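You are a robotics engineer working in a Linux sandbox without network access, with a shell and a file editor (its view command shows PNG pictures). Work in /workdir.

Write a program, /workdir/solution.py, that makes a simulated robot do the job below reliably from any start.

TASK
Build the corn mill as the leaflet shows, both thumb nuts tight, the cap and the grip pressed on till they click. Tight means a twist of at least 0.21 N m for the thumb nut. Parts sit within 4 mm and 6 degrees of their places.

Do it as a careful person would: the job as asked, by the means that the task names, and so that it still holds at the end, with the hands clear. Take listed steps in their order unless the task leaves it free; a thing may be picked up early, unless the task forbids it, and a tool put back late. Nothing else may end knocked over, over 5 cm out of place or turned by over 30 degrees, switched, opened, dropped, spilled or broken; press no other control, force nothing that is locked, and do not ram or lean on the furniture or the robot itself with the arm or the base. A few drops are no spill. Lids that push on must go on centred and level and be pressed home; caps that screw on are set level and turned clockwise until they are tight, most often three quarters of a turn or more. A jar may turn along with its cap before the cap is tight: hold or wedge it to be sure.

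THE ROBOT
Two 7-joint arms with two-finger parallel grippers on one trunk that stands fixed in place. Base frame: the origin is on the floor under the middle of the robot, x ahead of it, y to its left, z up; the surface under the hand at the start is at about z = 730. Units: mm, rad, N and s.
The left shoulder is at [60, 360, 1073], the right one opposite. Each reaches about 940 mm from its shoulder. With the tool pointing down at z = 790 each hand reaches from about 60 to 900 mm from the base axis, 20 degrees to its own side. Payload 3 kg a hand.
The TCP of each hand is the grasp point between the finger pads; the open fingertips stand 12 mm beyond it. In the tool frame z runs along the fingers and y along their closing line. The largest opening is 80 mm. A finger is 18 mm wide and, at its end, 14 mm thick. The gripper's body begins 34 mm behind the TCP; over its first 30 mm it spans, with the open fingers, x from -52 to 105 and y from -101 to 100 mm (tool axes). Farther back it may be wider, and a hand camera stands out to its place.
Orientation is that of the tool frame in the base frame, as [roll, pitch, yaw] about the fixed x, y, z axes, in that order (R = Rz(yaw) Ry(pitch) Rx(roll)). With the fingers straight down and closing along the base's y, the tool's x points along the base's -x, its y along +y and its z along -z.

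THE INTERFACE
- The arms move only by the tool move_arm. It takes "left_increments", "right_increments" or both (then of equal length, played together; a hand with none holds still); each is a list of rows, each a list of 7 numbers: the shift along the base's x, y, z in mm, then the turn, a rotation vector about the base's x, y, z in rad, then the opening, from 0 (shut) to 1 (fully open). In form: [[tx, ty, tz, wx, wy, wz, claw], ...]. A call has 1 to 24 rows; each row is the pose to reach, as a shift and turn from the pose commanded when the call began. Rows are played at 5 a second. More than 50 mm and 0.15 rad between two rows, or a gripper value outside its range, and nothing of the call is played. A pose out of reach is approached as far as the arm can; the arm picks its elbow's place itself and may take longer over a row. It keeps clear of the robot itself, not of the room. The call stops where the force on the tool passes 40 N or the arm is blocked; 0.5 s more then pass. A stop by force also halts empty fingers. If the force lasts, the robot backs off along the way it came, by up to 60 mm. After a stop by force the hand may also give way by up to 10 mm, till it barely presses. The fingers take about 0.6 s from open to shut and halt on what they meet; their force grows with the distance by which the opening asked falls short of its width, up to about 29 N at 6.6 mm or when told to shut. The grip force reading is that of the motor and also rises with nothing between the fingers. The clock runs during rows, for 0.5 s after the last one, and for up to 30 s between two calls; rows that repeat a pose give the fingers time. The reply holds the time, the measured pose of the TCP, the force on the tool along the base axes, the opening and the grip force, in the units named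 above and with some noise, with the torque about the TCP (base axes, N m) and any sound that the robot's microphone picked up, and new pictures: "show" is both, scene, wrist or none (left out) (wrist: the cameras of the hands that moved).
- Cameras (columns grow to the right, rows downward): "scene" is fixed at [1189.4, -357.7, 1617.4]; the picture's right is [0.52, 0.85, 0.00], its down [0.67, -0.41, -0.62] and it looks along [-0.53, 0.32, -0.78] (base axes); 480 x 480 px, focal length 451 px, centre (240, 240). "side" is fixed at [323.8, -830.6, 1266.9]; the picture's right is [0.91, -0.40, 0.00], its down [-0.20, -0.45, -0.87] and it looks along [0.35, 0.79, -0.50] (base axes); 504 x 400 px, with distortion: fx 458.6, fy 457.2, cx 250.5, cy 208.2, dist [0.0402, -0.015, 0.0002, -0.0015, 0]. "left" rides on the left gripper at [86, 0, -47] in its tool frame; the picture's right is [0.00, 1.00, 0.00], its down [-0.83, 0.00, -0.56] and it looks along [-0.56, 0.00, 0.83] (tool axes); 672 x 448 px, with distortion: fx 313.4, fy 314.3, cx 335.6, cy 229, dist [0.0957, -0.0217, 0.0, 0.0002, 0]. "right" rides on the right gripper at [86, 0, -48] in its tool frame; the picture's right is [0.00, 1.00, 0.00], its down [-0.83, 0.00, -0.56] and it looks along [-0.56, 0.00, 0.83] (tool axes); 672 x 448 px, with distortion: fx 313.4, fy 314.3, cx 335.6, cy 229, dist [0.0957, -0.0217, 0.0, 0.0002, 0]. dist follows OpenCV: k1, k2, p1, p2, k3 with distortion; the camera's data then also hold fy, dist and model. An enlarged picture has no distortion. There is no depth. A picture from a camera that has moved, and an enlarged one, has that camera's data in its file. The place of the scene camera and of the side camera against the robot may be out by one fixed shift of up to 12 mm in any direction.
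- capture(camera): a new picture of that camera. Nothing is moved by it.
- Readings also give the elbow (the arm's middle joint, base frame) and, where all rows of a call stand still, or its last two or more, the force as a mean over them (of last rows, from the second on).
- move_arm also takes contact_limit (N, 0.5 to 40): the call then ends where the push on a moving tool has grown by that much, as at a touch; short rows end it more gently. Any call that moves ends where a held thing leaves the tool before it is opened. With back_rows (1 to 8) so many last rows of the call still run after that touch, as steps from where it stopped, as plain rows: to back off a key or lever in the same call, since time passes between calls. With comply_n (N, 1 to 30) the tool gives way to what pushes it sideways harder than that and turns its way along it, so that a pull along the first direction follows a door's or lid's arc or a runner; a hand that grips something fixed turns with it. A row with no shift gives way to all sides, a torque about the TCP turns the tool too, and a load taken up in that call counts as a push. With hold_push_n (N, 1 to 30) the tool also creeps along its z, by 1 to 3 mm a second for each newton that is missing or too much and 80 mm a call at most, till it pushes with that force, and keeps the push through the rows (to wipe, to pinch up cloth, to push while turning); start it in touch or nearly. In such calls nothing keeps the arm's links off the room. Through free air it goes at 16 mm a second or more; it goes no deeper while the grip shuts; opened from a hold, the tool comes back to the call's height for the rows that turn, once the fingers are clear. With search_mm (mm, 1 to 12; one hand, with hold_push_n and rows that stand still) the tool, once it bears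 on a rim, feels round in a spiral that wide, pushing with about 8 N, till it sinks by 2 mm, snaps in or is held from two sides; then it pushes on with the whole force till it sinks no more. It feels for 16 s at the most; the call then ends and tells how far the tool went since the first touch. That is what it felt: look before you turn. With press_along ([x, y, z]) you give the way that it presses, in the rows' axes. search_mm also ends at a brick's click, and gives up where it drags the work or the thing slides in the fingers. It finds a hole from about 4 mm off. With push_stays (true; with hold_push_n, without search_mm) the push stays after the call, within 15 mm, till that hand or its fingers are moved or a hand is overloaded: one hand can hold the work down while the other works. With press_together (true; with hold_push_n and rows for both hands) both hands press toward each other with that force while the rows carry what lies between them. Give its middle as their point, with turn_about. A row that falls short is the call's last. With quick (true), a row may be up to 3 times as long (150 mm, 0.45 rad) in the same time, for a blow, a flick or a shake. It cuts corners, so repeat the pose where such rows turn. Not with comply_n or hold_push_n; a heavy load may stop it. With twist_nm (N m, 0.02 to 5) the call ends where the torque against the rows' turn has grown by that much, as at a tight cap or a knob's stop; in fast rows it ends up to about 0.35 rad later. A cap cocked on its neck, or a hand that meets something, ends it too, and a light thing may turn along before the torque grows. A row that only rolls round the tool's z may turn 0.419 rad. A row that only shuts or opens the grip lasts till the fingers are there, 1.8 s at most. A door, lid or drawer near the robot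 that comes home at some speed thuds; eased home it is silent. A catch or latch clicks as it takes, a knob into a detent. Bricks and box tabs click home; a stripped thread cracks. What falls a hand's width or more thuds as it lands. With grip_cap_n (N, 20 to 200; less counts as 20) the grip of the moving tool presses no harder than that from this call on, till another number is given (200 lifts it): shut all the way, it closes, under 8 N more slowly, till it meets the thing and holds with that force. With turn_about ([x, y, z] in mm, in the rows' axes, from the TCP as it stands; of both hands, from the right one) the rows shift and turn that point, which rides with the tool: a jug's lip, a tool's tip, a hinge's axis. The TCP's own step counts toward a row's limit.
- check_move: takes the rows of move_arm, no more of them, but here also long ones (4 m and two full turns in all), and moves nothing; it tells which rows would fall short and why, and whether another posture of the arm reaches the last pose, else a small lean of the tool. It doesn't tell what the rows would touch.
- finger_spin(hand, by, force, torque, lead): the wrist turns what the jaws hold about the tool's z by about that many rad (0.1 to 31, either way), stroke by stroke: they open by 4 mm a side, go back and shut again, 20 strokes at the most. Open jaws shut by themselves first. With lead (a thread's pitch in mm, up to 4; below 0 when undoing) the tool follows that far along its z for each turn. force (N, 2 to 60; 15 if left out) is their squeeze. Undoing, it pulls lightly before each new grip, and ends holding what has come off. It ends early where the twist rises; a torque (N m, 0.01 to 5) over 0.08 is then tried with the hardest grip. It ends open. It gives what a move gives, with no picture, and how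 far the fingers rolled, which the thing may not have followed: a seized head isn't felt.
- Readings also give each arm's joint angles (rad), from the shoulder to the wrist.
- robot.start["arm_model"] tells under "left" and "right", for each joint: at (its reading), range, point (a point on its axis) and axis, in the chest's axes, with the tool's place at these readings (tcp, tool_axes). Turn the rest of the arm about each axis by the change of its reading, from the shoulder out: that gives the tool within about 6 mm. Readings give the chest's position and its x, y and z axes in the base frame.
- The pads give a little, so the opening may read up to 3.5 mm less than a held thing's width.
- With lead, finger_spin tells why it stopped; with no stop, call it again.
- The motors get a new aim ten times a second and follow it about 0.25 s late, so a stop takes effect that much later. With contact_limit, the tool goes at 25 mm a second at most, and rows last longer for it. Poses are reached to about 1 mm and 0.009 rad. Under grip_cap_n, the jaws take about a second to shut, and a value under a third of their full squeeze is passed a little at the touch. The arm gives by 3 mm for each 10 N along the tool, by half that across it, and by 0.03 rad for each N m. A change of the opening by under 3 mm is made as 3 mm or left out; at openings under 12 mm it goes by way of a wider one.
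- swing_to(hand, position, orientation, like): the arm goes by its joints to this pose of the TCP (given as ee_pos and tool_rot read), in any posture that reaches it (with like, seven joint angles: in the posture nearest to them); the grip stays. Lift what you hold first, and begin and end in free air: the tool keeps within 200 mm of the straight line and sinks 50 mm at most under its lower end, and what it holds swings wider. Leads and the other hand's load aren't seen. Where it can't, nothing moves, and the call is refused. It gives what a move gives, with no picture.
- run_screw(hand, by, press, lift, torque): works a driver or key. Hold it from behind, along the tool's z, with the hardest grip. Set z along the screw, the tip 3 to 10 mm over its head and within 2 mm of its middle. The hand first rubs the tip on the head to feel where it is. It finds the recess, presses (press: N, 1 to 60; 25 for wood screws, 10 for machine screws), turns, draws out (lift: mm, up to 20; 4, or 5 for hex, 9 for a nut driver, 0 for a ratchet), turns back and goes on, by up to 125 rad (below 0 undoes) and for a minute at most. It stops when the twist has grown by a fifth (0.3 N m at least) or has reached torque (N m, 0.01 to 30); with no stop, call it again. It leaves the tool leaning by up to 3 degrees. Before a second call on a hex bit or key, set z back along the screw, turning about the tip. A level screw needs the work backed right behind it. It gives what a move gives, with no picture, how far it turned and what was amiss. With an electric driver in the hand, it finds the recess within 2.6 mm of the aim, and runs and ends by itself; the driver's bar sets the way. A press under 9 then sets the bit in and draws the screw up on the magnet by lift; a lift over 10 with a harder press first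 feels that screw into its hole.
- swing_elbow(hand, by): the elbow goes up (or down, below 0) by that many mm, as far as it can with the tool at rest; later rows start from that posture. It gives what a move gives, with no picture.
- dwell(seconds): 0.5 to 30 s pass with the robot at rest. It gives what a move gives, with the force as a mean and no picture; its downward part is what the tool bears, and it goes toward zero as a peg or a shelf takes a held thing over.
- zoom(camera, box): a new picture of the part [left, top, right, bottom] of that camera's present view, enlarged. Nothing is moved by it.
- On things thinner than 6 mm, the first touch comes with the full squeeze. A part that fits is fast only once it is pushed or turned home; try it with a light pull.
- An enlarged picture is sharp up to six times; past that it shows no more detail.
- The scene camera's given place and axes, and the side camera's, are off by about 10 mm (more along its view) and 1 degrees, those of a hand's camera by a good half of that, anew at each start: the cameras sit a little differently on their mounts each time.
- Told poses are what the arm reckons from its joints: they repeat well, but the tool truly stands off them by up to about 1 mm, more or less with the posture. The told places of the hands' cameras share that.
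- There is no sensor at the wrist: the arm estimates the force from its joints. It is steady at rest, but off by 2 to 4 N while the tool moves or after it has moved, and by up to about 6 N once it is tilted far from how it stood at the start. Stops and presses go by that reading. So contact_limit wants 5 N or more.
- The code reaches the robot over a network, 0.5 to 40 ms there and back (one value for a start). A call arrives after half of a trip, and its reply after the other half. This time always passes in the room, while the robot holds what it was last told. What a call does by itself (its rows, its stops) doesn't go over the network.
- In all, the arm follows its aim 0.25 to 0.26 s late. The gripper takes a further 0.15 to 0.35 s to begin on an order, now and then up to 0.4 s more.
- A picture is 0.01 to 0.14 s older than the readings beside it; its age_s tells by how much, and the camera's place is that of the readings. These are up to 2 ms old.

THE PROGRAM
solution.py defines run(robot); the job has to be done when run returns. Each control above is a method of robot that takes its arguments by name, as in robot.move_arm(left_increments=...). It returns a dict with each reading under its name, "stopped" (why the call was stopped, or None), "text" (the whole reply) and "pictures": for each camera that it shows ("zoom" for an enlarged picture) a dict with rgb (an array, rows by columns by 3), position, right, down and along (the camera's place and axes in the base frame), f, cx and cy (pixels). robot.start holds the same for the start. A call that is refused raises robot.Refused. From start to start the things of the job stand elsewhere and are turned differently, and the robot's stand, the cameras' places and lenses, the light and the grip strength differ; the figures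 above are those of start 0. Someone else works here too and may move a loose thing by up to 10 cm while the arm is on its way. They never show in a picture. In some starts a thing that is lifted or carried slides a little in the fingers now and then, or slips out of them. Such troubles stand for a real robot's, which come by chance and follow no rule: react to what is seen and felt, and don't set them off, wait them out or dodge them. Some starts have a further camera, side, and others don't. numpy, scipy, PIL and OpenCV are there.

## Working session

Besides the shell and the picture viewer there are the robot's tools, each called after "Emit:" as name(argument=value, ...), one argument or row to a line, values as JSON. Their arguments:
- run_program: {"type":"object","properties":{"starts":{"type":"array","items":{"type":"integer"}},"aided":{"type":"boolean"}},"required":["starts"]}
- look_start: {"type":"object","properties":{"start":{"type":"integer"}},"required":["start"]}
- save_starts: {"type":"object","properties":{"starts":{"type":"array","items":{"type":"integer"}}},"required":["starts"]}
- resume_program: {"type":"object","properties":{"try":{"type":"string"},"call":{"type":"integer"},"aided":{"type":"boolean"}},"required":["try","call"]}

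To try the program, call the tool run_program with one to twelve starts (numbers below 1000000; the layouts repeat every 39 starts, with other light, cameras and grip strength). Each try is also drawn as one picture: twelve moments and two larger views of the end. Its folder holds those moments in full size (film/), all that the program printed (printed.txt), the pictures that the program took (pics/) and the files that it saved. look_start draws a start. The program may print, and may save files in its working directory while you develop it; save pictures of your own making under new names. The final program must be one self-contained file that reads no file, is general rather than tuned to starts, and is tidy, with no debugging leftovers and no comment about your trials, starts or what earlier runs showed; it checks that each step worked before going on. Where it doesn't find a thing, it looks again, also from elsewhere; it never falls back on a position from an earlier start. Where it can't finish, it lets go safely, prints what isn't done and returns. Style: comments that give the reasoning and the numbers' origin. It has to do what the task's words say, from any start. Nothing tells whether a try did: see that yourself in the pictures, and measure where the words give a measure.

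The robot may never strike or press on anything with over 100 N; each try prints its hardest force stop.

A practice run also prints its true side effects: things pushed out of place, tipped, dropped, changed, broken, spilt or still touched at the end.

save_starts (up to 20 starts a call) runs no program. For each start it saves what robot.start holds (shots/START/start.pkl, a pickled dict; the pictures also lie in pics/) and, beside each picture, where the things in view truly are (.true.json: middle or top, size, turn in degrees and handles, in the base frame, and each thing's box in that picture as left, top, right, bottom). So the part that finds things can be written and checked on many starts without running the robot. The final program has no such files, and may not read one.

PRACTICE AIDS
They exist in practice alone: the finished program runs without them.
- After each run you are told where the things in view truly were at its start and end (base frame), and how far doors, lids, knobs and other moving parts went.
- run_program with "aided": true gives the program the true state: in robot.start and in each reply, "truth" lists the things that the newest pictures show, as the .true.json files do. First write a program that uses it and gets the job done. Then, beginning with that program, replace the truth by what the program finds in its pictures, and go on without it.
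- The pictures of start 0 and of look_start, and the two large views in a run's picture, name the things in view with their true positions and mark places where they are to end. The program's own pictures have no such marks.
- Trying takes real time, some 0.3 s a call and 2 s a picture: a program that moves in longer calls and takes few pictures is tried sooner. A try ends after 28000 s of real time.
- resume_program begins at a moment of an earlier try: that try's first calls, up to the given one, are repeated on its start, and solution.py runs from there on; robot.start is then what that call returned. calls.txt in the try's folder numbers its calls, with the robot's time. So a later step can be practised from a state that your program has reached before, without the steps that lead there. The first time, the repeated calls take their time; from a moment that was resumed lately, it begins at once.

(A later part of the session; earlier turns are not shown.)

```bash
cd /workdir && cat src/d_view.py src/e_fit.py src/f_arm.py
```

```text
# ----------------------------------------------------------------------------------------------
# Pictures and model fitting
# ----------------------------------------------------------------------------------------------

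# The hand camera's nominal pose in the tool frame (columns: the picture's right, down, along).
CAMERA = pose((85.7, 0.0, -47.5), np.array([[0, 1, 0], [-0.8268, 0, -0.5625], [-0.5625, 0, 0.8268]]).T)


# The paints as log(red / green) and log(blue / green), with the board as white, and their spreads.
PAINTS = {"green": (-0.5, -0.2, 0.3, 0.3), "brass": (0.23, -0.95, 0.25, 0.45), "red": (0.95, -0.07, 0.45, 0.4),
          "wood": (0.23, -0.32, 0.13, 0.2), "stone": (0.0, 0.02, 0.13, 0.17), "black": (0.0, 0.05, 0.16, 0.22)}
DARK = {"stone": -0.5, "black": -0.8}  # the log of the brightness, against the board's, that these stay under


class View:
    """One picture of a hand camera with the camera's true pose."""

    def __init__(self, picture, mount, white, gap):
        axes = np.array([picture["right"], picture["down"], picture["along"]], float).T
        self.told = pose(picture["position"], Rotation.from_matrix(axes).as_matrix())
        self.rgb = np.asarray(picture["rgb"])
        self.size = np.array(self.rgb.shape[1::-1])
        self.f = np.array([picture["f"], picture.get("fy", picture["f"])])
        self.centre = np.array([picture["cx"], picture["cy"]]) - 0.5  # pixel centres are whole numbers
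        self.k1, self.k2 = picture.get("dist", (0, 0))[:2]
        self.white, self.gap = white, gap
        self.set_mount(mount)

    def smooth(self):
        return cv2.GaussianBlur(self.rgb.astype(np.float32), (0, 0), 0.8)

    def tensor(self):
        """The colour gradient's strength by direction, spread over about 1.5 mm or pixels."""
        blur = np.clip(self.f[0] / 500, 1.0, 3.0)
        log = cv2.GaussianBlur(np.log(self.smooth + 25), (0, 0), blur)
        gx, gy = (cv2.Sobel(log, -1, *order, scale=blur / 8) for order in ((1, 0), (0, 1)))
        return cv2.GaussianBlur(np.dstack([(gx * gx).sum(2), (gx * gy).sum(2), (gy * gy).sum(2)]), (0, 0), blur * 0.8)

    def free(self):
        """1 where the fingers do not cover the picture."""
        tool = self.told @ inv(CAMERA)
        return self.uncovered([(FINGER, tool @ pose(R=rot_z(turn)) @ pose((0, self.gap / 2, 0))) for turn in (0, np.pi)])

    def uncovered(self, things):
        mask = np.ones(self.rgb.shape[:2], np.uint8)
        for shape, T in things:
            for solid in shape.solids:
                points = apply(T, solid.hull)
                points = points[(points - self.eye) @ self.T[:3, 2] > 15]
                if len(points) > 2:
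                    cv2.fillConvexPoly(mask, cv2.convexHull(self.project(points).astype(np.int32)), 0)
        return mask

    def paint(self, colour, pixels):
        """How well the pixels show a paint, from 0 to 1."""
        log = np.log((sample(self.smooth, pixels) + 4) / self.white)
        red, blue, red_spread, blue_spread = PAINTS[colour]
        off = ((log[..., 0] - log[..., 1] - red) / red_spread) ** 2 + ((log[..., 2] - log[..., 1] - blue) / blue_spread) ** 2
        return np.clip(1.6 - off, 0, 1) * np.clip((DARK.get(colour, 9) - log[..., 1]) / 0.25 + 0.5, 0, 1)

    def set_mount(self, mount):
        self.mount, self.T = mount, self.told @ mount
        self.eye = self.T[:3, 3]
        self.__dict__.pop("free", None)

    def project(self, points):
        v = (points - self.eye) @ self.T[:3, :3]
        u = v[..., :2] / np.maximum(v[..., 2:], 1.0)
        r2 = np.minimum((u * u).sum(-1, keepdims=True), 2.0)
        return u * (1 + self.k1 * r2 + self.k2 * r2 * r2) * self.f + self.centre

    def local_rays(self, pixels):
        u = seen = (np.asarray(pixels, float) - self.centre) / self.f
        for _ in range(6):
            r2 = (u * u).sum(-1, keepdims=True)
            u = seen / (1 + self.k1 * r2 + self.k2 * r2 * r2)
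        return unit(np.concatenate([u, np.ones_like(u[..., :1])], -1))

    def rays(self, pixels):
        return self.local_rays(pixels) @ self.T[:3, :3].T

    def at_height(self, pixels, z):
        rays = self.rays(pixels)
        return self.eye + rays * (z - self.eye[2]) / np.minimum(rays[..., 2:], -1e-3)

    def shows(self, pixels, mask=None):
        """Which pixels lie in the picture and not on the fingers."""
        within = np.clip(pixels, 3, self.size - 4)
        column, row = np.moveaxis(within.astype(int), -1, 0)
        return (within == pixels).all(-1) & ((self.free if mask is None else mask)[row, column] > 0)

    def scale(self, point):
        """Pixels per mm at a point."""
        return self.f[0] / max((point - self.eye) @ self.T[:3, 2], 20.0)


def sample(image, pixels):
    """Bilinear samples of an image at an array of pixels of shape (rows, columns, 2)."""
    return cv2.remap(image, pixels.astype(np.float32), None, cv2.INTER_LINEAR, borderMode=cv2.BORDER_REPLICATE)


def white_of(views):
    """The colour of the board and the table, which fill the brighter part of these pictures."""
    pixels = np.vstack([view.smooth[:280:4, ::4].reshape(-1, 3) for view in views]) + 4
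    return np.median(pixels[pixels[:, 1] > np.percentile(pixels[:, 1], 55)], axis=0)


def calibrate(views):
    """The camera's offset from its told pose: the one that makes the sight lines of features that
    are matched between pictures meet. Also returns the features' places and the median miss."""
    sift = cv2.SIFT_create(2500, contrastThreshold=0.012, enable_precise_upscale=True)
    features = []
    for view in views:
        keys, descriptors = sift.detectAndCompute(cv2.cvtColor(view.rgb, cv2.COLOR_RGB2GRAY), view.free)
        features.append((np.array([key.pt for key in keys]), descriptors))
    first, second, rays = [], [], []
    for i, j in itertools.combinations(range(len(views)), 2):
        (a, da), (b, db) = features[i], features[j]
        if min(len(a), len(b)) < 10 or np.linalg.norm(views[i].eye - views[j].eye) < 30:
            continue
        for best, other in cv2.BFMatcher().knnMatch(da, db, k=2):
            u, v = a[best.queryIdx], b[best.trainIdx]
            if best.distance < 0.72 * other.distance and np.linalg.norm(u - v) > 5:  # not the fingers
                first.append(i)
                second.append(j)
                rays.append([views[i].local_rays(u), views[j].local_rays(v)])
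    rays, told = np.array(rays).reshape(-1, 2, 3), np.array([view.told for view in views])

    def meet(x):
        T = told @ pose(x[:3], rot(x[3:]))
        a = np.einsum("nij,nj->ni", T[first, :3, :3], rays[:, 0])
        b = np.einsum("nij,nj->ni", T[second, :3, :3], rays[:, 1])
        base, normal = T[second, :3, 3] - T[first, :3, 3], np.cross(a, b)
        depth = (np.cross(base, b) * normal).sum(1) / ((normal ** 2).sum(1) + 1e-12)
        return (unit(normal) * base).sum(1), depth, T[first, :3, 3] + a * depth[:, None], normal

    x = np.zeros(6)
    spread = np.array([6, 6, 8, 0.01, 0.01, 0.01])  # how far the task says that a mount is out
    _, depth, _, normal = meet(x)
    good = (depth > 100) & (depth < 800) & (np.linalg.norm(normal, axis=1) > 0.08)
    if good.sum() < 30:
        return np.eye(4), np.zeros((0, 3)), np.inf
    for softness in (4.0, 1.5, 0.4):
        x = least_squares(lambda x: np.r_[meet(x)[0][good], 0.3 * x / spread], x,
                          loss="cauchy", f_scale=softness, x_scale=spread).x
    miss, _, places, _ = meet(x)
    good &= abs(miss) < 1.5
    return pose(x[:3], rot(x[3:])), places[good], np.median(abs(miss[good]))


def visible(view, points, things):
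    keep = view.shows(view.project(points)) & ((points - view.eye) @ view.T[:3, 2] > 20)
    keep[keep] = ~hidden(things, view.eye, points[keep])
    return keep


def model_edges(view, shape, T, others):
    """The visible edge points of a shape: in its own frame, as pixels, and their normals there."""
    local, tangents = shape.edges(apply(inv(T), view.eye))
    keep = visible(view, apply(T, local), [(shape, T), *others])
    local, tangents = local[keep], tangents[keep]
    pixels = view.project(apply(T, local))
    along = unit(view.project(apply(T, local + 0.1 * tangents)) - pixels)
    return local, pixels, along[:, ::-1] * [-1, 1]


def nearest_edges(view, pixels, normals, reach):
    """Looks across each model edge, up to reach pixels either way. Returns the offset of the
    best step in colour there and its weight, from 0 (none) to 1 (a clear step)."""
    pitch = max(0.5, reach / 14)
    span = max(1, round(1.3 / pitch))
    count = int(reach / pitch) + span + 2
    offsets = np.arange(-count, count + 1) * pitch
    across = pixels[:, None] + offsets[:, None] * normals[:, None]
    along = normals[:, None, ::-1] * [-1, 1]
    profile = sum(sample(view.smooth, across + k * along) for k in (-3, -1.5, 0, 1.5, 3)) / 5
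    step = np.linalg.norm(profile[:, 2 * span:] - profile[:, :-2 * span], axis=2)
    # Divided by the brightness, an edge is as strong in shade as in light.
    contrast = (step / (profile[:, span:-span].mean(2) + 25))[:, 1:-1]
    offsets = offsets[span + 1:-span - 1]
    peak = (step[:, 1:-1] >= step[:, :-2]) & (step[:, 1:-1] > step[:, 2:])
    weight = np.clip((contrast - 0.03) / 0.1, 0, 1) * peak
    merit = weight * np.sqrt(np.minimum(contrast, 0.4)) * np.exp(-1.2 * (offsets / reach) ** 2)
    rows, best = np.arange(len(step)), merit.argmax(1)
    before, top, after = (step[rows, best + k] for k in range(3))
    fine = np.clip(0.5 * (before - after) / np.minimum(before - 2 * top + after, -1e-6), -0.5, 0.5)
    return offsets[best] + fine * pitch, weight[rows, best]


def fit(shape, T, views, others=(), reach=3.0, spread=(5, 5, 5, 0.2, 0.2, 0.2), axes=np.eye(3), remount=False):
    """Moves a shape from T till its edges lie on those of the pictures, looking first reach mm far
    and then ever nearer. Spread tells how far it is likely to be from T, along and about the axes
    (mm, rad). With remount, the mount of the camera that took the views is corrected as well."""
    prior, mount = T, views[0].mount
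    weigh = np.kron(np.eye(2), axes) / spread
    stiffness = np.zeros((12, 12))
    stiffness[:6, :6] = weigh @ weigh.T
    stiffness[6:, 6:] = np.diag(1 / np.square([2, 2, 2, 0.003, 0.003, 0.003]))  # what calibrate leaves open
    size = 12 if remount else 6
    for reach in np.geomspace(reach, 0.4, 5).repeat(2):
        middle, back = apply(T, shape.middle), inv(views[0].mount) @ mount
        H = stiffness.copy()
        g = stiffness @ np.r_[apply(prior, shape.middle) - middle, rotvec(prior[:3, :3] @ T[:3, :3].T),
                              back[:3, 3], rotvec(back[:3, :3])]
        for view in views:
            local, pixels, normals = model_edges(view, shape, T, others)
            if len(local) < 6:
                continue
            scale, points, R = view.scale(middle), apply(T, local), view.T[:3, :3]
            within = max(reach * scale, 2.5)
            offsets, weights = nearest_edges(view, pixels, normals, within)
            shift = np.stack([((view.project(points + e) - pixels) * normals).sum(1) * 10 for e in np.eye(3) / 10], 1)
            J = np.c_[shift, np.cross(points - middle, shift), -shift @ R, -np.cross(points - view.eye, shift) @ R]
            # Errors of neighbouring points go together, so a picture counts as 60 points at the most.
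            weights = weights / (1 + (2.5 * offsets / within) ** 2) ** 2
            weights = weights * min(1, 60 / len(local)) / (0.5 + 0.1 * scale) ** 2
            H += J.T @ (J * weights[:, None])
            g += J.T @ (weights * offsets)
        step = np.linalg.solve(H[:size, :size], g[:size])
        T = pose(middle + step[:3], rot(step[3:6])) @ pose(-middle) @ T
        for view in views if remount else ():
            view.set_mount(view.mount @ pose(step[6:9], rot(step[9:])))
    return T


def quality(shape, T, views, others=()):
    """From 0 to 1: the share of the expected edges that is there, times that of the expected paint."""
    edges, paints = [], {colour: [] for colour in PAINTS}
    for view in views:
        local, pixels, normals = model_edges(view, shape, T, others)
        if len(local) < 6:
            continue
        tolerance = 1.0 + 0.2 * view.scale(apply(T, shape.middle))
        offsets, weights = nearest_edges(view, pixels, normals, 2 * tolerance)
        edges.extend(np.sqrt(weights) * np.exp(-0.5 * (offsets / tolerance) ** 2))
        skin = apply(T, shape.skin)
        seen = visible(view, skin, [(shape, T), *others])
        for colour in PAINTS:
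            chosen = seen & (shape.skin_colour == colour)
            if chosen.any():
                paints[colour].extend(view.paint(colour, view.project(skin[chosen])[None])[0])
    if len(edges) < 15:
        return 0.0
    return np.mean(edges) * min([1.0] + [np.mean(shares) + 0.2 for shares in paints.values() if len(shares) > 8])


def square(half, step):
    """Level shifts on a grid."""
    ticks = np.arange(-(half // step), half // step + 1) * step
    return np.array([(x, y, 0.0) for x in ticks for y in ticks])


def slide(shape, T, views, others, shifts):
    """Tries a shape at each of the shifts. Returns the pose whose edges show best, and that score."""
    total, count = np.zeros(len(shifts)), np.zeros(len(shifts))
    for view in views:
        local, _, normals = model_edges(view, shape, T, others)
        if len(local) < 6:
            continue
        thin = len(local) // 70 + 1
        pixels = view.project(apply(T, local[::thin]) + shifts[:, None])
        xx, xy, yy = np.moveaxis(sample(view.tensor, pixels), -1, 0)
        nx, ny = normals[::thin].T
        across = np.maximum(xx * nx * nx + 2 * xy * nx * ny + yy * ny * ny, 0)
        # An edge is a change across the expected line and none along it; texture has both.
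        strength = np.clip((np.sqrt(across) - np.sqrt(np.maximum(xx + yy - across, 0))) / 0.04, 0, 1)
        shown = view.shows(pixels)
        total += (strength * shown).sum(1)
        count += shown.sum(1)
    score = total / (count + 30)
    return shifted(T, shifts[score.argmax()]), score.max()


# ----------------------------------------------------------------------------------------------
# The arms
# ----------------------------------------------------------------------------------------------

class Arm:
    def __init__(self, robot, side):
        self.robot, self.side = robot, side
        self.sign = 1 if side == "left" else -1
        start, model = robot.start, robot.start["arm_model"][side]
        chest = pose(start["chest position"], np.array(start["chest axes"], float).T)
        self.points = apply(chest, model["point"])
        self.axes = unit(model["axis"]) @ chest[:3, :3].T
        self.q_model, self.limits = np.array(model["at"]), np.array(model["range"])
        self.tool_model = chest @ pose(model["tcp"], np.array(model["tool_axes"], float).T)
        self.shoulder = self.points[0]
        self.mount, self.white = np.eye(4), None  # of the hand camera; both come from the survey
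        self.held = self.hold = None  # the name of the part in the fingers and its pose in the tool frame
        self.read(start)
        self.opening = min(self.gap, 80.0)
        self.lens = self.view(start["pictures"][side])

    def read(self, reply):
        side = self.side
        self.T = pose(reply[side + "_ee_pos"], Rotation.from_euler("xyz", reply[side + "_tool_rot"]).as_matrix())
        self.p = self.T[:3, 3]
        self.q = np.array(reply[side + "_joint angles"])
        self.gap = reply[side + "_finger_gap"]
        self.force = np.array(reply[side + "_ft_force"])
        self.torque = np.array(reply[side + "_torque"])
        return reply

    # Kinematics

    def forward(self, q):
        """The tool's pose, and a point and the direction of each joint's axis."""
        T, points, axes = np.eye(4), [], []
        for point, axis, turn in zip(self.points, self.axes, q - self.q_model):
            points.append(apply(T, point))
            axes.append(T[:3, :3] @ axis)
            R = rot(axis * turn)
            T = T @ pose(point - R @ point, R)
        return T @ self.tool_model, np.array(points), np.array(axes)

    def azimuth(self, p):
        return np.arctan2(p[1] - self.shoulder[1], p[0] - self.shoulder[0])

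    def wrist_yaw(self, yaw, p):
        """Yaw unwrapped into the last joint's range, which is centred on the arm's own direction."""
        middle = self.azimuth(p) + self.sign * self.limits[6].mean()
        return middle + wrap(yaw - middle)

    def solve(self, T):
        """Joint angles for a tool pose with the elbow up and all joints off their limits, or None."""
        p = T[:3, 3]
        yaw = self.wrist_yaw(yaw_and_lean(T[:3, :3])[0], p)
        q = np.array([-self.sign * self.azimuth(p), 0.5, 0, 1.7, 0, 0.95, self.sign * (yaw - self.azimuth(p))])
        for _ in range(25):
            # The third joint stays at zero, which keeps the elbow in the arm's own plane.
            q, error = self.approach(q, T, [0, 1, 3, 4, 5, 6])
            if error < 2e-3:
                inside = (q > self.limits[:, 0] + 0.2) & (q < self.limits[:, 1] - 0.2)
                return q if inside.all() and q[3] > 0.55 else None  # the arm is straight at 0.47
        return None

    def approach(self, q, T, free):
        """The least change of the free joints that brings the tool nearer to T, and how far off it was."""
        now, points, axes = self.forward(q)
        error = np.r_[(T[:3, 3] - now[:3, 3]) / 300, rotvec(T[:3, :3] @ now[:3, :3].T)]
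        J = np.c_[np.cross(axes, now[:3, 3] - points) / 300, axes].T[:, free]
        q = q.copy()
        q[free] += np.clip(J.T @ np.linalg.solve(J @ J.T + 3e-4 * np.eye(6), error), -0.4, 0.4)
        return q, np.linalg.norm(error)

    def postures(self, poses):
        """The joint angles that the arm will have along a path. It always takes the least joint
        motion, so its elbow drifts sideways when the wrist turns."""
        q = self.q
        for T in poses:
            for _ in range(2):
                q, _ = self.approach(q, T, list(range(7)))
            yield q

    def elbow_offset(self, q):
        """How far the elbow is out of the vertical plane through the shoulder and the wrist."""
        joints = self.forward(q)[1] - self.shoulder
        return abs(joints[3] @ unit(np.cross(UP, joints[4])))

    # Motion

    def play(self, poses, **options):
        """Plays tool poses as rows. They count from the measured pose, so repeating a move corrects it."""
        rows = [[*map(float, T[:3, 3] - self.p), *map(float, rotvec(T[:3, :3] @ self.T[:3, :3].T)),
                 float(self.opening / 80)] for T in poses]
        return self.read(self.robot.move_arm(**{self.side + "_increments": rows}, **options))

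    def line(self, A, B, step=45.0):
        """Poses from A to B in a straight line; the wrist turns the way that its range allows."""
        (yaw0, lean0), (yaw1, lean1) = yaw_and_lean(A[:3, :3]), yaw_and_lean(B[:3, :3])
        if abs(wrap(yaw1 - yaw0)) < 0.3:
            yaw1 = yaw0 + wrap(yaw1 - yaw0)
        else:
            yaw0, yaw1 = self.wrist_yaw(yaw0, A[:3, 3]), self.wrist_yaw(yaw1, B[:3, 3])
        shift = B[:3, 3] - A[:3, 3]
        turn = np.hypot(yaw1 - yaw0, np.linalg.norm(lean1 - lean0)) + 0.5 * abs(yaw1 - yaw0) * np.linalg.norm(lean1)
        count = int(max(np.linalg.norm(shift) / step, turn / 0.13)) + 1
        return [pose(A[:3, 3] + s * shift, tool_axes(yaw0 + s * (yaw1 - yaw0), lean0 + s * (lean1 - lean0)))
                for s in np.arange(1, count + 1) / count]

    def path(self, *goals, step=45.0):
        return [T for A, B in zip((self.T, *goals), goals) if not np.allclose(A, B, atol=1e-3)
                for T in self.line(A, B, step)] or [goals[-1]]

    def move(self, *goals, step=45.0, rest=0, **options):
        """Goes through the goals and rests there for so many rows; returns why it stopped, or None."""
        poses = self.path(*goals, step=step)
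        while poses:
            batch, poses = poses[:21], poses[21:]
            reply = self.play(batch + batch[-1:] * (0 if poses else rest), **options)
            if reply["stopped"]:
                return reply["stopped"]
            if poses:
                poses = self.line(self.T, poses[0], step) + poses[1:]
        return None

    def raise_elbow(self):
        self.read(self.robot.swing_elbow(hand=self.side, by=150))

    def straighten(self):
        """Undoes all drift of the posture. The tool strays a little on the way, so it needs room."""
        angles = Rotation.from_matrix(self.T[:3, :3]).as_euler("xyz")
        self.read(self.robot.swing_to(hand=self.side, position=self.p.tolist(), orientation=angles.tolist(),
                                      like=self.solve(self.T).tolist()))

    def set_opening(self, opening, **options):
        self.opening = float(np.clip(opening, 0, 80))
        return self.play([self.T], **options)

    # Pictures

    def view(self, picture):
        return View(picture, self.mount, self.white, self.gap)

    def capture(self):
        return self.view(self.robot.capture(camera=self.side)["pictures"][self.side])

    def zoom(self, points, margin=0.0):
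        """An enlarged picture that holds the points, with a margin in mm round them."""
        lens = self.lens
        lens.told = self.T @ CAMERA
        lens.set_mount(self.mount)
        pixels = lens.project(np.asarray(points, float))
        pixels = np.clip(pixels, 0, lens.size)
        half = (pixels.max(0) - pixels.min(0)) / 2 + margin * lens.scale(np.mean(points, axis=0))
        half = np.clip((half / lens.size).max(), 1 / 12, 0.499) * lens.size  # sharp up to six times
        middle = np.clip((pixels.max(0) + pixels.min(0)) / 2, half + 0.01, lens.size - half - 0.01)
        box = [float(v) for v in (*(middle - half), *(middle + half))]
        return self.view(self.robot.zoom(camera=self.side, box=box)["pictures"]["zoom"])
```

```bash
cd /workdir && cat src/g_world.py src/h_plan.py
```

```text
# ----------------------------------------------------------------------------------------------
# The work place: finding things on it
# ----------------------------------------------------------------------------------------------

LEAFLET_WIDTH, LEAFLET_LENGTH = 420.0, 300.0
FLAT = (5, 5, 2, 1e-3, 1e-3, 0.2)  # the spread of a pose that stands level
SMALL = ("nut", "bush", "cap", "grip")
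# The paint to look for, and the height at which it shows over the part's foot.
MARKS = {"base": ("green", 14), "bridge": ("green", 16), "runner": ("green", 34), "bed": ("stone", 18),
         "bush": ("red", 6), "crank": ("green", 10), "nut": ("brass", 8), "grip": ("wood", 12), "cap": ("black", 8)}


def kind(name):
    return name.rstrip("12")


def shape_of(name):
    return SHAPES[kind(name)]


def fit_leaflet(places):
    """The leaflet as a slab: the plane, leaning back, that holds most of the matched features."""
    places = places[(places[:, 2] > BOARD_Z + 25) & (places[:, 2] < 1020) & (places[:, 0] > 700)]
    best, chance = [], np.random.default_rng(0)
    for _ in range(400 if len(places) > 20 else 0):
        a, b, c = places[chance.choice(len(places), 3, replace=False)]
        normal = unit(np.cross(b - a, c - a))
        near = places[abs((places - a) @ normal) < 3]
        if 0.2 < abs(normal[2]) < 0.8 and len(near) > len(best):
            best = near
    if len(best) < 20:
        return None
    middle = best.mean(0)
    normal = np.linalg.svd(best - middle, full_matrices=False)[2][2]
    normal *= np.sign(normal[2])
    level = unit(np.cross(UP, normal))
    rising = np.cross(normal, level)
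    T = pose(middle - rising * (middle[2] - TABLE_Z) / rising[2], np.c_[level, rising, normal])
    # Only a part of its width may have been seen: the slab covers every place that it can then have.
    low, high = np.percentile((best - middle) @ level, (1, 99))
    sides = min(low, high + 15 - LEAFLET_WIDTH), max(high, low - 15 + LEAFLET_WIDTH)
    return Shape(Box("paper", sides, (0, LEAFLET_LENGTH), (-260, 0))), T  # solid to the back, with its stand


class World:
    """The last known poses of the board, the leaflet and the parts."""

    def __init__(self):
        self.board = None
        self.leaflet = None
        self.poses = {}

    def things(self, *but):
        things = [(shape_of(name), T) for name, T in self.poses.items() if name not in but]
        return things + ([self.leaflet] if self.leaflet else [])

    def ground(self, points):
        """The height of the board or the table under the points."""
        if self.board is None:
            return np.full(len(points), BOARD_Z)
        over = (abs(apply(inv(self.board), points)[:, :2]) < BOARD.solids[0].high[:2]).all(1)
        return np.where(over, BOARD_Z, TABLE_Z)

    @staticmethod
    def room(points, things):
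        """The distances of the points from each of the things, as far as these are near enough to matter."""
        distances = np.full((len(things), len(points)), 200.0)
        for row, (shape, T) in zip(distances, things):
            near = np.linalg.norm(points - apply(T, shape.middle), axis=1) < shape.radius + 100
            row[near] = shape.distance(apply(inv(T), points[near]))
        return distances

    def resting(self, shape, R, xy):
        """The pose of a shape that is let down over a place till it touches."""
        T = pose(np.r_[xy[:2], 0] - R @ shape.middle, R)
        points = apply(T, shape.hull)
        return shifted(T, UP * (self.ground(points) - points[:, 2]).max())

    def stood(self, name, T):
        """A measured pose, made level if it nearly is: a part on flat ground stands exactly upright."""
        if name == "shaft" or tilt(T) > 4:
            return T
        middle = shape_of(name).middle
        return pose(apply(T, middle), rot_between(T[:3, 2], UP) @ T[:3, :3]) @ pose(-middle)

    def patches(self, name, views, count):
        """The places, seen from above, that look most like a part's painted outline: (xy, heading)."""
        shape, (colour, height) = shape_of(name), MARKS[kind(name)]
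        x, y = np.meshgrid(np.arange(280, 1040, 2.0), np.arange(-640, 720, 2.0), indexing="ij")
        grid = np.stack([x, y, 0 * x + BOARD_Z + height], -1)
        total, seen = np.zeros(x.shape), np.zeros(x.shape)
        for view in views:
            pixels = view.project(grid)
            shown = view.shows(pixels, view.free & view.uncovered(self.things(name)))
            total += view.paint(colour, pixels) * shown
            seen += shown
        painted = (total / (seen + 0.3)).astype(np.float32)
        if self.board is not None:
            painted *= abs(y - self.board[1, 3]) < TABLE_HALF
        half, scores = int(shape.radius / 2) + 7, []
        headings = [0.0] if shape.round else np.arange(0, 2 * np.pi if name == "crank" else np.pi, np.pi / 24)
        for turn in headings:
            inner = np.zeros((2 * half + 1,) * 2, np.uint8)
            for solid in shape.solids:
                outline = ((solid.hull - shape.middle) @ rot_z(turn).T)[:, 1::-1] / 2 + half
                if solid.colour == colour:
                    cv2.fillConvexPoly(inner, cv2.convexHull(np.round(outline).astype(np.int32)), 1)
            outer = cv2.dilate(inner, np.ones((13, 13))) - cv2.dilate(inner, np.ones((5, 5)))
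            scores.append(cv2.filter2D(painted, -1, inner / inner.sum() - 0.7 * outer / outer.sum()))
        best, turns = np.max(scores, axis=0), np.argmax(scores, axis=0)
        peaks = np.argwhere((best == ndimage.maximum_filter(best, 15)) & (best > max(0.1, 0.4 * best.max())))
        peaks = sorted(map(tuple, peaks), key=lambda cell: -best[cell])[:count]
        return [(grid[cell][:2], headings[turns[cell]]) for cell in peaks]

    def outlines(self, name, views, count):
        """The places where the edges of a bare steel part, which has no paint to go by, show best."""
        shape, others, found = shape_of(name), self.things(name), []
        for x, y in itertools.product(range(-240, 241, 120), range(-480, 481, 120)):
            xy = apply(self.board, (x, y, 0))
            shifts = square(60, 3.0)
            shifts = shifts[self.room(xy + shifts + 8 * UP, others).min(0) > shape.hull[:, 0].max() / 2]
            leans = [np.zeros(3)] if len(shifts) else []
            if leans and name == "hopper":  # it may hang over an edge of the board, and then leans outward
                leans += [0.33 * np.cross(UP, out) for out in np.r_[np.eye(3)[:2], -np.eye(3)[:2]]
                          if abs(out[:2] @ (x, y) - abs(out[:2]) @ BOARD.solids[0].high[:2]) < 90]
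            for lean in leans:
                T = pose(np.r_[xy[:2], BOARD_Z + shape.middle[2] - 9 * np.linalg.norm(lean)], rot(lean)) @ pose(-shape.middle)
                found.append(slide(shape, T, views, others, shifts))
        found.sort(key=lambda pair: -pair[1])
        return [(apply(T, shape.middle)[:2], 0.0) for T, _ in found[:count]]

    def attitudes(self, name, turn):
        """The ways in which a part may lie, in groups, the usual first."""
        def tipped(angle, count):
            return [rot(rot_z(2 * np.pi * k / count)[0] * angle) @ rot_z(turn) for k in range(count)]
        yield [rot_z(turn)]
        if name not in ("base", "bridge", "shaft"):
            yield tipped(0.28, 8)
        if kind(name) in SMALL:
            yield tipped(np.pi / 2, 16) + tipped(0.9, 12) + tipped(np.pi, 1)

    def lie(self, name, xy, turn, views, enough, near=9):
        """The pose of a loose part near a place that fits the pictures best, and its quality."""
        shape, others, best = shape_of(name), self.things(name), (None, 0.0)
        for group in self.attitudes(name, turn):
            starts = [self.resting(shape, R, xy) for R in group]
            if name == "bridge":  # it lies on two rests, 8 mm high
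                starts += [shifted(T, 8 * UP) for T in starts]
            starts = sorted((slide(shape, T, views, others, square(near, 1.5)) for T in starts), key=lambda pair: -pair[1])
            for T, _ in starts[:4]:
                T = fit(shape, T, views, others, reach=4.0)
                best = max(best, (T, quality(shape, T, views, others)), key=lambda pair: pair[1])
            if best[1] > enough:
                break
        return best

    def find(self, name, views):
        """Looks for a loose part anywhere in the pictures and notes its pose. Tells whether it is there."""
        places = (self.patches if kind(name) in MARKS else self.outlines)(name, views, 3)
        best = (None, 0.0)
        for xy, turn in places:
            best = max(best, self.lie(name, xy, turn, views, 0.55), key=lambda pair: pair[1])
            if best[1] > 0.55:
                break
        self.poses.pop(name, None)
        if best[1] > 0.25:
            self.poses[name] = best[0]
        self.last_quality = best[1]
        return name in self.poses

    def find_board(self, views):
        """The board lies square to the robot or nearly, with the mill base near its middle."""
        T = pose(np.r_[self.poses["base"][:2, 3], BOARD_Z])
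        T, _ = slide(BOARD, T, views, self.things(), square(120, 3.0))
        self.board = fit(BOARD, T, views, self.things(), reach=8.0, spread=(20, 20, 1, 1e-3, 1e-3, 0.1))


# ----------------------------------------------------------------------------------------------
# Planning: how to hold a part and which way to go, clear of everything that was seen
# ----------------------------------------------------------------------------------------------

# Where each part is pinched: the width there, the distance of that place from the part's axis (the
# pan and the hopper are too wide for the jaws and are taken by the wall), and how far down the
# fingertips go. Those of the bridge stay high, since the shaft comes up through it toward the palm.
PINCH = {"pan": (3, 80.5, 10), "bed": (26, 0, 24), "runner": (54, 0, 24), "hopper": (1.7, 63.2, 44.2),
         "shaft": (12, 0, 116), "bridge": (32, 0, 3), "nut": (28.6, 0, 4), "bush": (31, 0, 9.5),
         "crank": (29, 0, 3), "cap": (24, 0, 4), "grip": (24, 0, 20)}
SPARE = 22.0  # by how much the jaws open wider than the part
ROOM = 18.0  # the clearance wanted on the way
PARK = (450, 360, 1080)
CEILING = 1110.0

Plan = collections.namedtuple("Plan", "cost arm grasp pick place")


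def grasps(name, pitch):
    """The tool's poses in the part's frame, pitched about the closing line."""
    _, offset, tips = PINCH[kind(name)]
    # The pad's middle, 4 mm beyond the TCP, lies on the part; its lowest corner is at the height of tips.
    middle = (0, offset, tips + 8 * np.cos(pitch) + 9 * abs(np.sin(pitch)))
    turns = (0, np.pi) if offset or name == "crank" else (0,)
    return [pose(middle, tool_axes(turn) @ rot((0, pitch, 0))) @ pose((0, 0, -4)) for turn in turns]


def spins(name, T, count=24):
    """The poses in which a part looks the same as in T."""
    if name == "crank":
        return [T]
    if name == "bridge":
        return [T, T @ pose(R=rot_z(np.pi))]
    steepest = np.arctan2(T[2, 1], T[2, 0])  # starting from here, one of them has a level closing line
    return [T @ pose(R=rot_z(steepest + 2 * np.pi * k / count)) for k in range(count)]


def backed(T, distance):
    return T @ pose((0, 0, -distance))


def raised(T, height):
    return shifted(T, UP * max(height - T[2, 3], 0))


def finger_points(gap):
    points = FINGER_POINTS + (0, gap / 2, 0)
    return np.vstack([points, points * (-1, -1, 1)])


class Planner:
    def __init__(self, world, arms):
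        self.world, self.arms = world, arms

    def gaps(self, arm, points, *but, radii=0.0):
        """The least distance of the points from each thing, the other hand, the ground and the room's sides."""
        world = self.world
        things = world.things(*but) + [(HAND, other.T) for other in self.arms if other is not arm]
        side = points[:, 1] - world.board[1, 3]
        counter = np.maximum(TABLE_HALF + 20 + side, points[:, 2] - COUNTER_Z)
        rows = np.vstack([world.room(points, things), points[:, 2] - world.ground(points), TABLE_HALF + 8 - side, counter])
        return (rows - radii).min(1)

    def link_gaps(self, arm, q, *but):
        """The same for the elbow, the forearm and the wrist, as balls."""
        _, joints, axes = arm.forward(q)
        balls = np.r_[np.linspace(joints[3], joints[4], 6), [joints[5] + s * 45 * axes[5] for s in (-1, 1)]]
        return self.gaps(arm, balls, *but, radii=np.r_[90, 75, 65, 60, 60, 60, 60, 60])

    def cost(self, arm, name, part, grasp, way):
        """How tight it is for the open hand to come to a part along a way; infinite where it cannot."""
        T = part @ grasp
        if T[2, 2] > -0.4:  # more than 66 degrees from straight down
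            return np.inf
        hand, fingers = apply(T, HAND_POINTS), apply(T, finger_points(PINCH[kind(name)][0] + SPARE))
        own = shape_of(name).distance(apply(inv(part), hand)).min()
        # The fingers' place is known best, so a millimetre counts double for them.
        gaps = np.r_[own, self.gaps(arm, np.r_[hand, hand + 40 * way], name) - 2,
                     2 * self.gaps(arm, np.r_[fingers, fingers + 20 * way], name)]
        q = arm.solve(T) if gaps.min() > 0.3 else None
        if q is None or arm.solve(shifted(T, 50 * way)) is None:
            return np.inf
        links = self.link_gaps(arm, q, name)
        if links.min() < 5:
            return np.inf
        twist = wrap(yaw_and_lean(T[:3, :3])[0] - arm.azimuth(T[:3, 3]))
        return np.exp(-gaps / 7).sum() + np.exp(-links / 20).sum() + 0.03 * twist ** 2

    def best_spin(self, arm, name, T, grasp, placing):
        options = [(self.cost(arm, name, part, grasp, UP if placing else -(part @ grasp)[:3, 2]), part)
                   for part in spins(name, T)]
        return min(options, key=lambda option: option[0])

    def plan(self, name, T, goal):
        """The arm and the grasp that suit a part both at T and at its goal, or None."""
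        best = None
        walled = PINCH[kind(name)][1] > 0
        for pitch in np.radians([0] if walled and tilt(T) < 10 else [0, 12, -12, 24, -24, 36, -36, 45, -45, 54, -54]):
            for arm in sorted(self.arms, key=lambda arm: -arm.sign * T[1, 3]):
                for grasp in grasps(name, pitch):
                    # An upright tool and the arm on the part's side are preferred.
                    cost = 1.5 * abs(pitch) + max(0, -arm.sign * (T[1, 3] - goal[1, 3])) / 200
                    if best and cost + 0.3 > best.cost:
                        continue
                    picking, pick = self.best_spin(arm, name, T, grasp, False)
                    if picking < np.inf:
                        placing, place = self.best_spin(arm, name, goal, grasp, True)
                        if cost + picking + placing < (best.cost if best else np.inf):
                            best = Plan(cost + picking + placing, arm, grasp, pick, place)
        return best

    def spots(self, name, R):
        """Free places for a part in an attitude, on the table in front of the board; the best first."""
        world, shape, found = self.world, shape_of(name), []
        for x, y in itertools.product((-215, -250, -285), range(-300, 301, 50)):
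            T = world.resting(shape, R, apply(world.board, (x, y, 0)))
            room = world.room(apply(T, shape.hull), world.things(name)).min()
            if room > 30 and T[0, 3] > 370:  # nearer to the trunk the arms are cramped
                far = np.linalg.norm(T[:2, 3] - world.poses[name][:2, 3])
                found.append((far / 5 - min(room, 90), T))
        return [T for _, T in sorted(found, key=lambda pair: pair[0])]

    def room(self, arm, T):
        """The clearance of a hand at a pose, with what it holds."""
        points = [HAND_POINTS, finger_points(arm.opening or arm.gap)]
        if arm.held:
            points.append(apply(arm.hold, np.r_[shape_of(arm.held).hull, shape_of(arm.held).skin]))
        return self.gaps(arm, apply(T, np.vstack(points)), arm.held).min()

    def clear(self, arm, T):
        """The lowest pose over T that has room, or else the one that has most."""
        best = (-np.inf, T)
        for height in np.arange(T[2, 3], max(CEILING, T[2, 3] + 1), 12.0):
            room = self.room(arm, raised(T, height))
            if room > best[0] + 1:
                best = (room, raised(T, height))
            if room > ROOM:
                break
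        return best[1]

    def route(self, arm, goal):
        """Poses to go through: straight up till the hand is clear, across as low as can be, straight down."""
        start, end = self.clear(arm, arm.T), self.clear(arm, goal)
        wanted = min(ROOM, self.room(arm, start), self.room(arm, end)) - 2
        best = (-np.inf, None)
        for height in [0, *np.arange(min(start[2, 3], end[2, 3]) + 40, CEILING, 40.0)]:
            A, B = raised(start, height), raised(end, height)
            # Near the wall or the leaflet the hand may have to turn elsewhere than all along the way.
            inner = np.r_[0.5 * (A + B)[:2, 3] * (0.9, 0.7), max(A[2, 3], B[2, 3])]
            for via in ([], [pose(inner, A[:3, :3]), pose(inner, B[:3, :3])]):
                way = [A, *via, B]
                poses = [T for P, Q in zip(way, way[1:]) for T in arm.line(P, Q, 25.0)]
                room = min(self.room(arm, T) for T in poses)
                if room > best[0] + 1:
                    best = (room, way)
                if room > wanted:
                    return [*way, goal]
        return [*best[1], goal]
```

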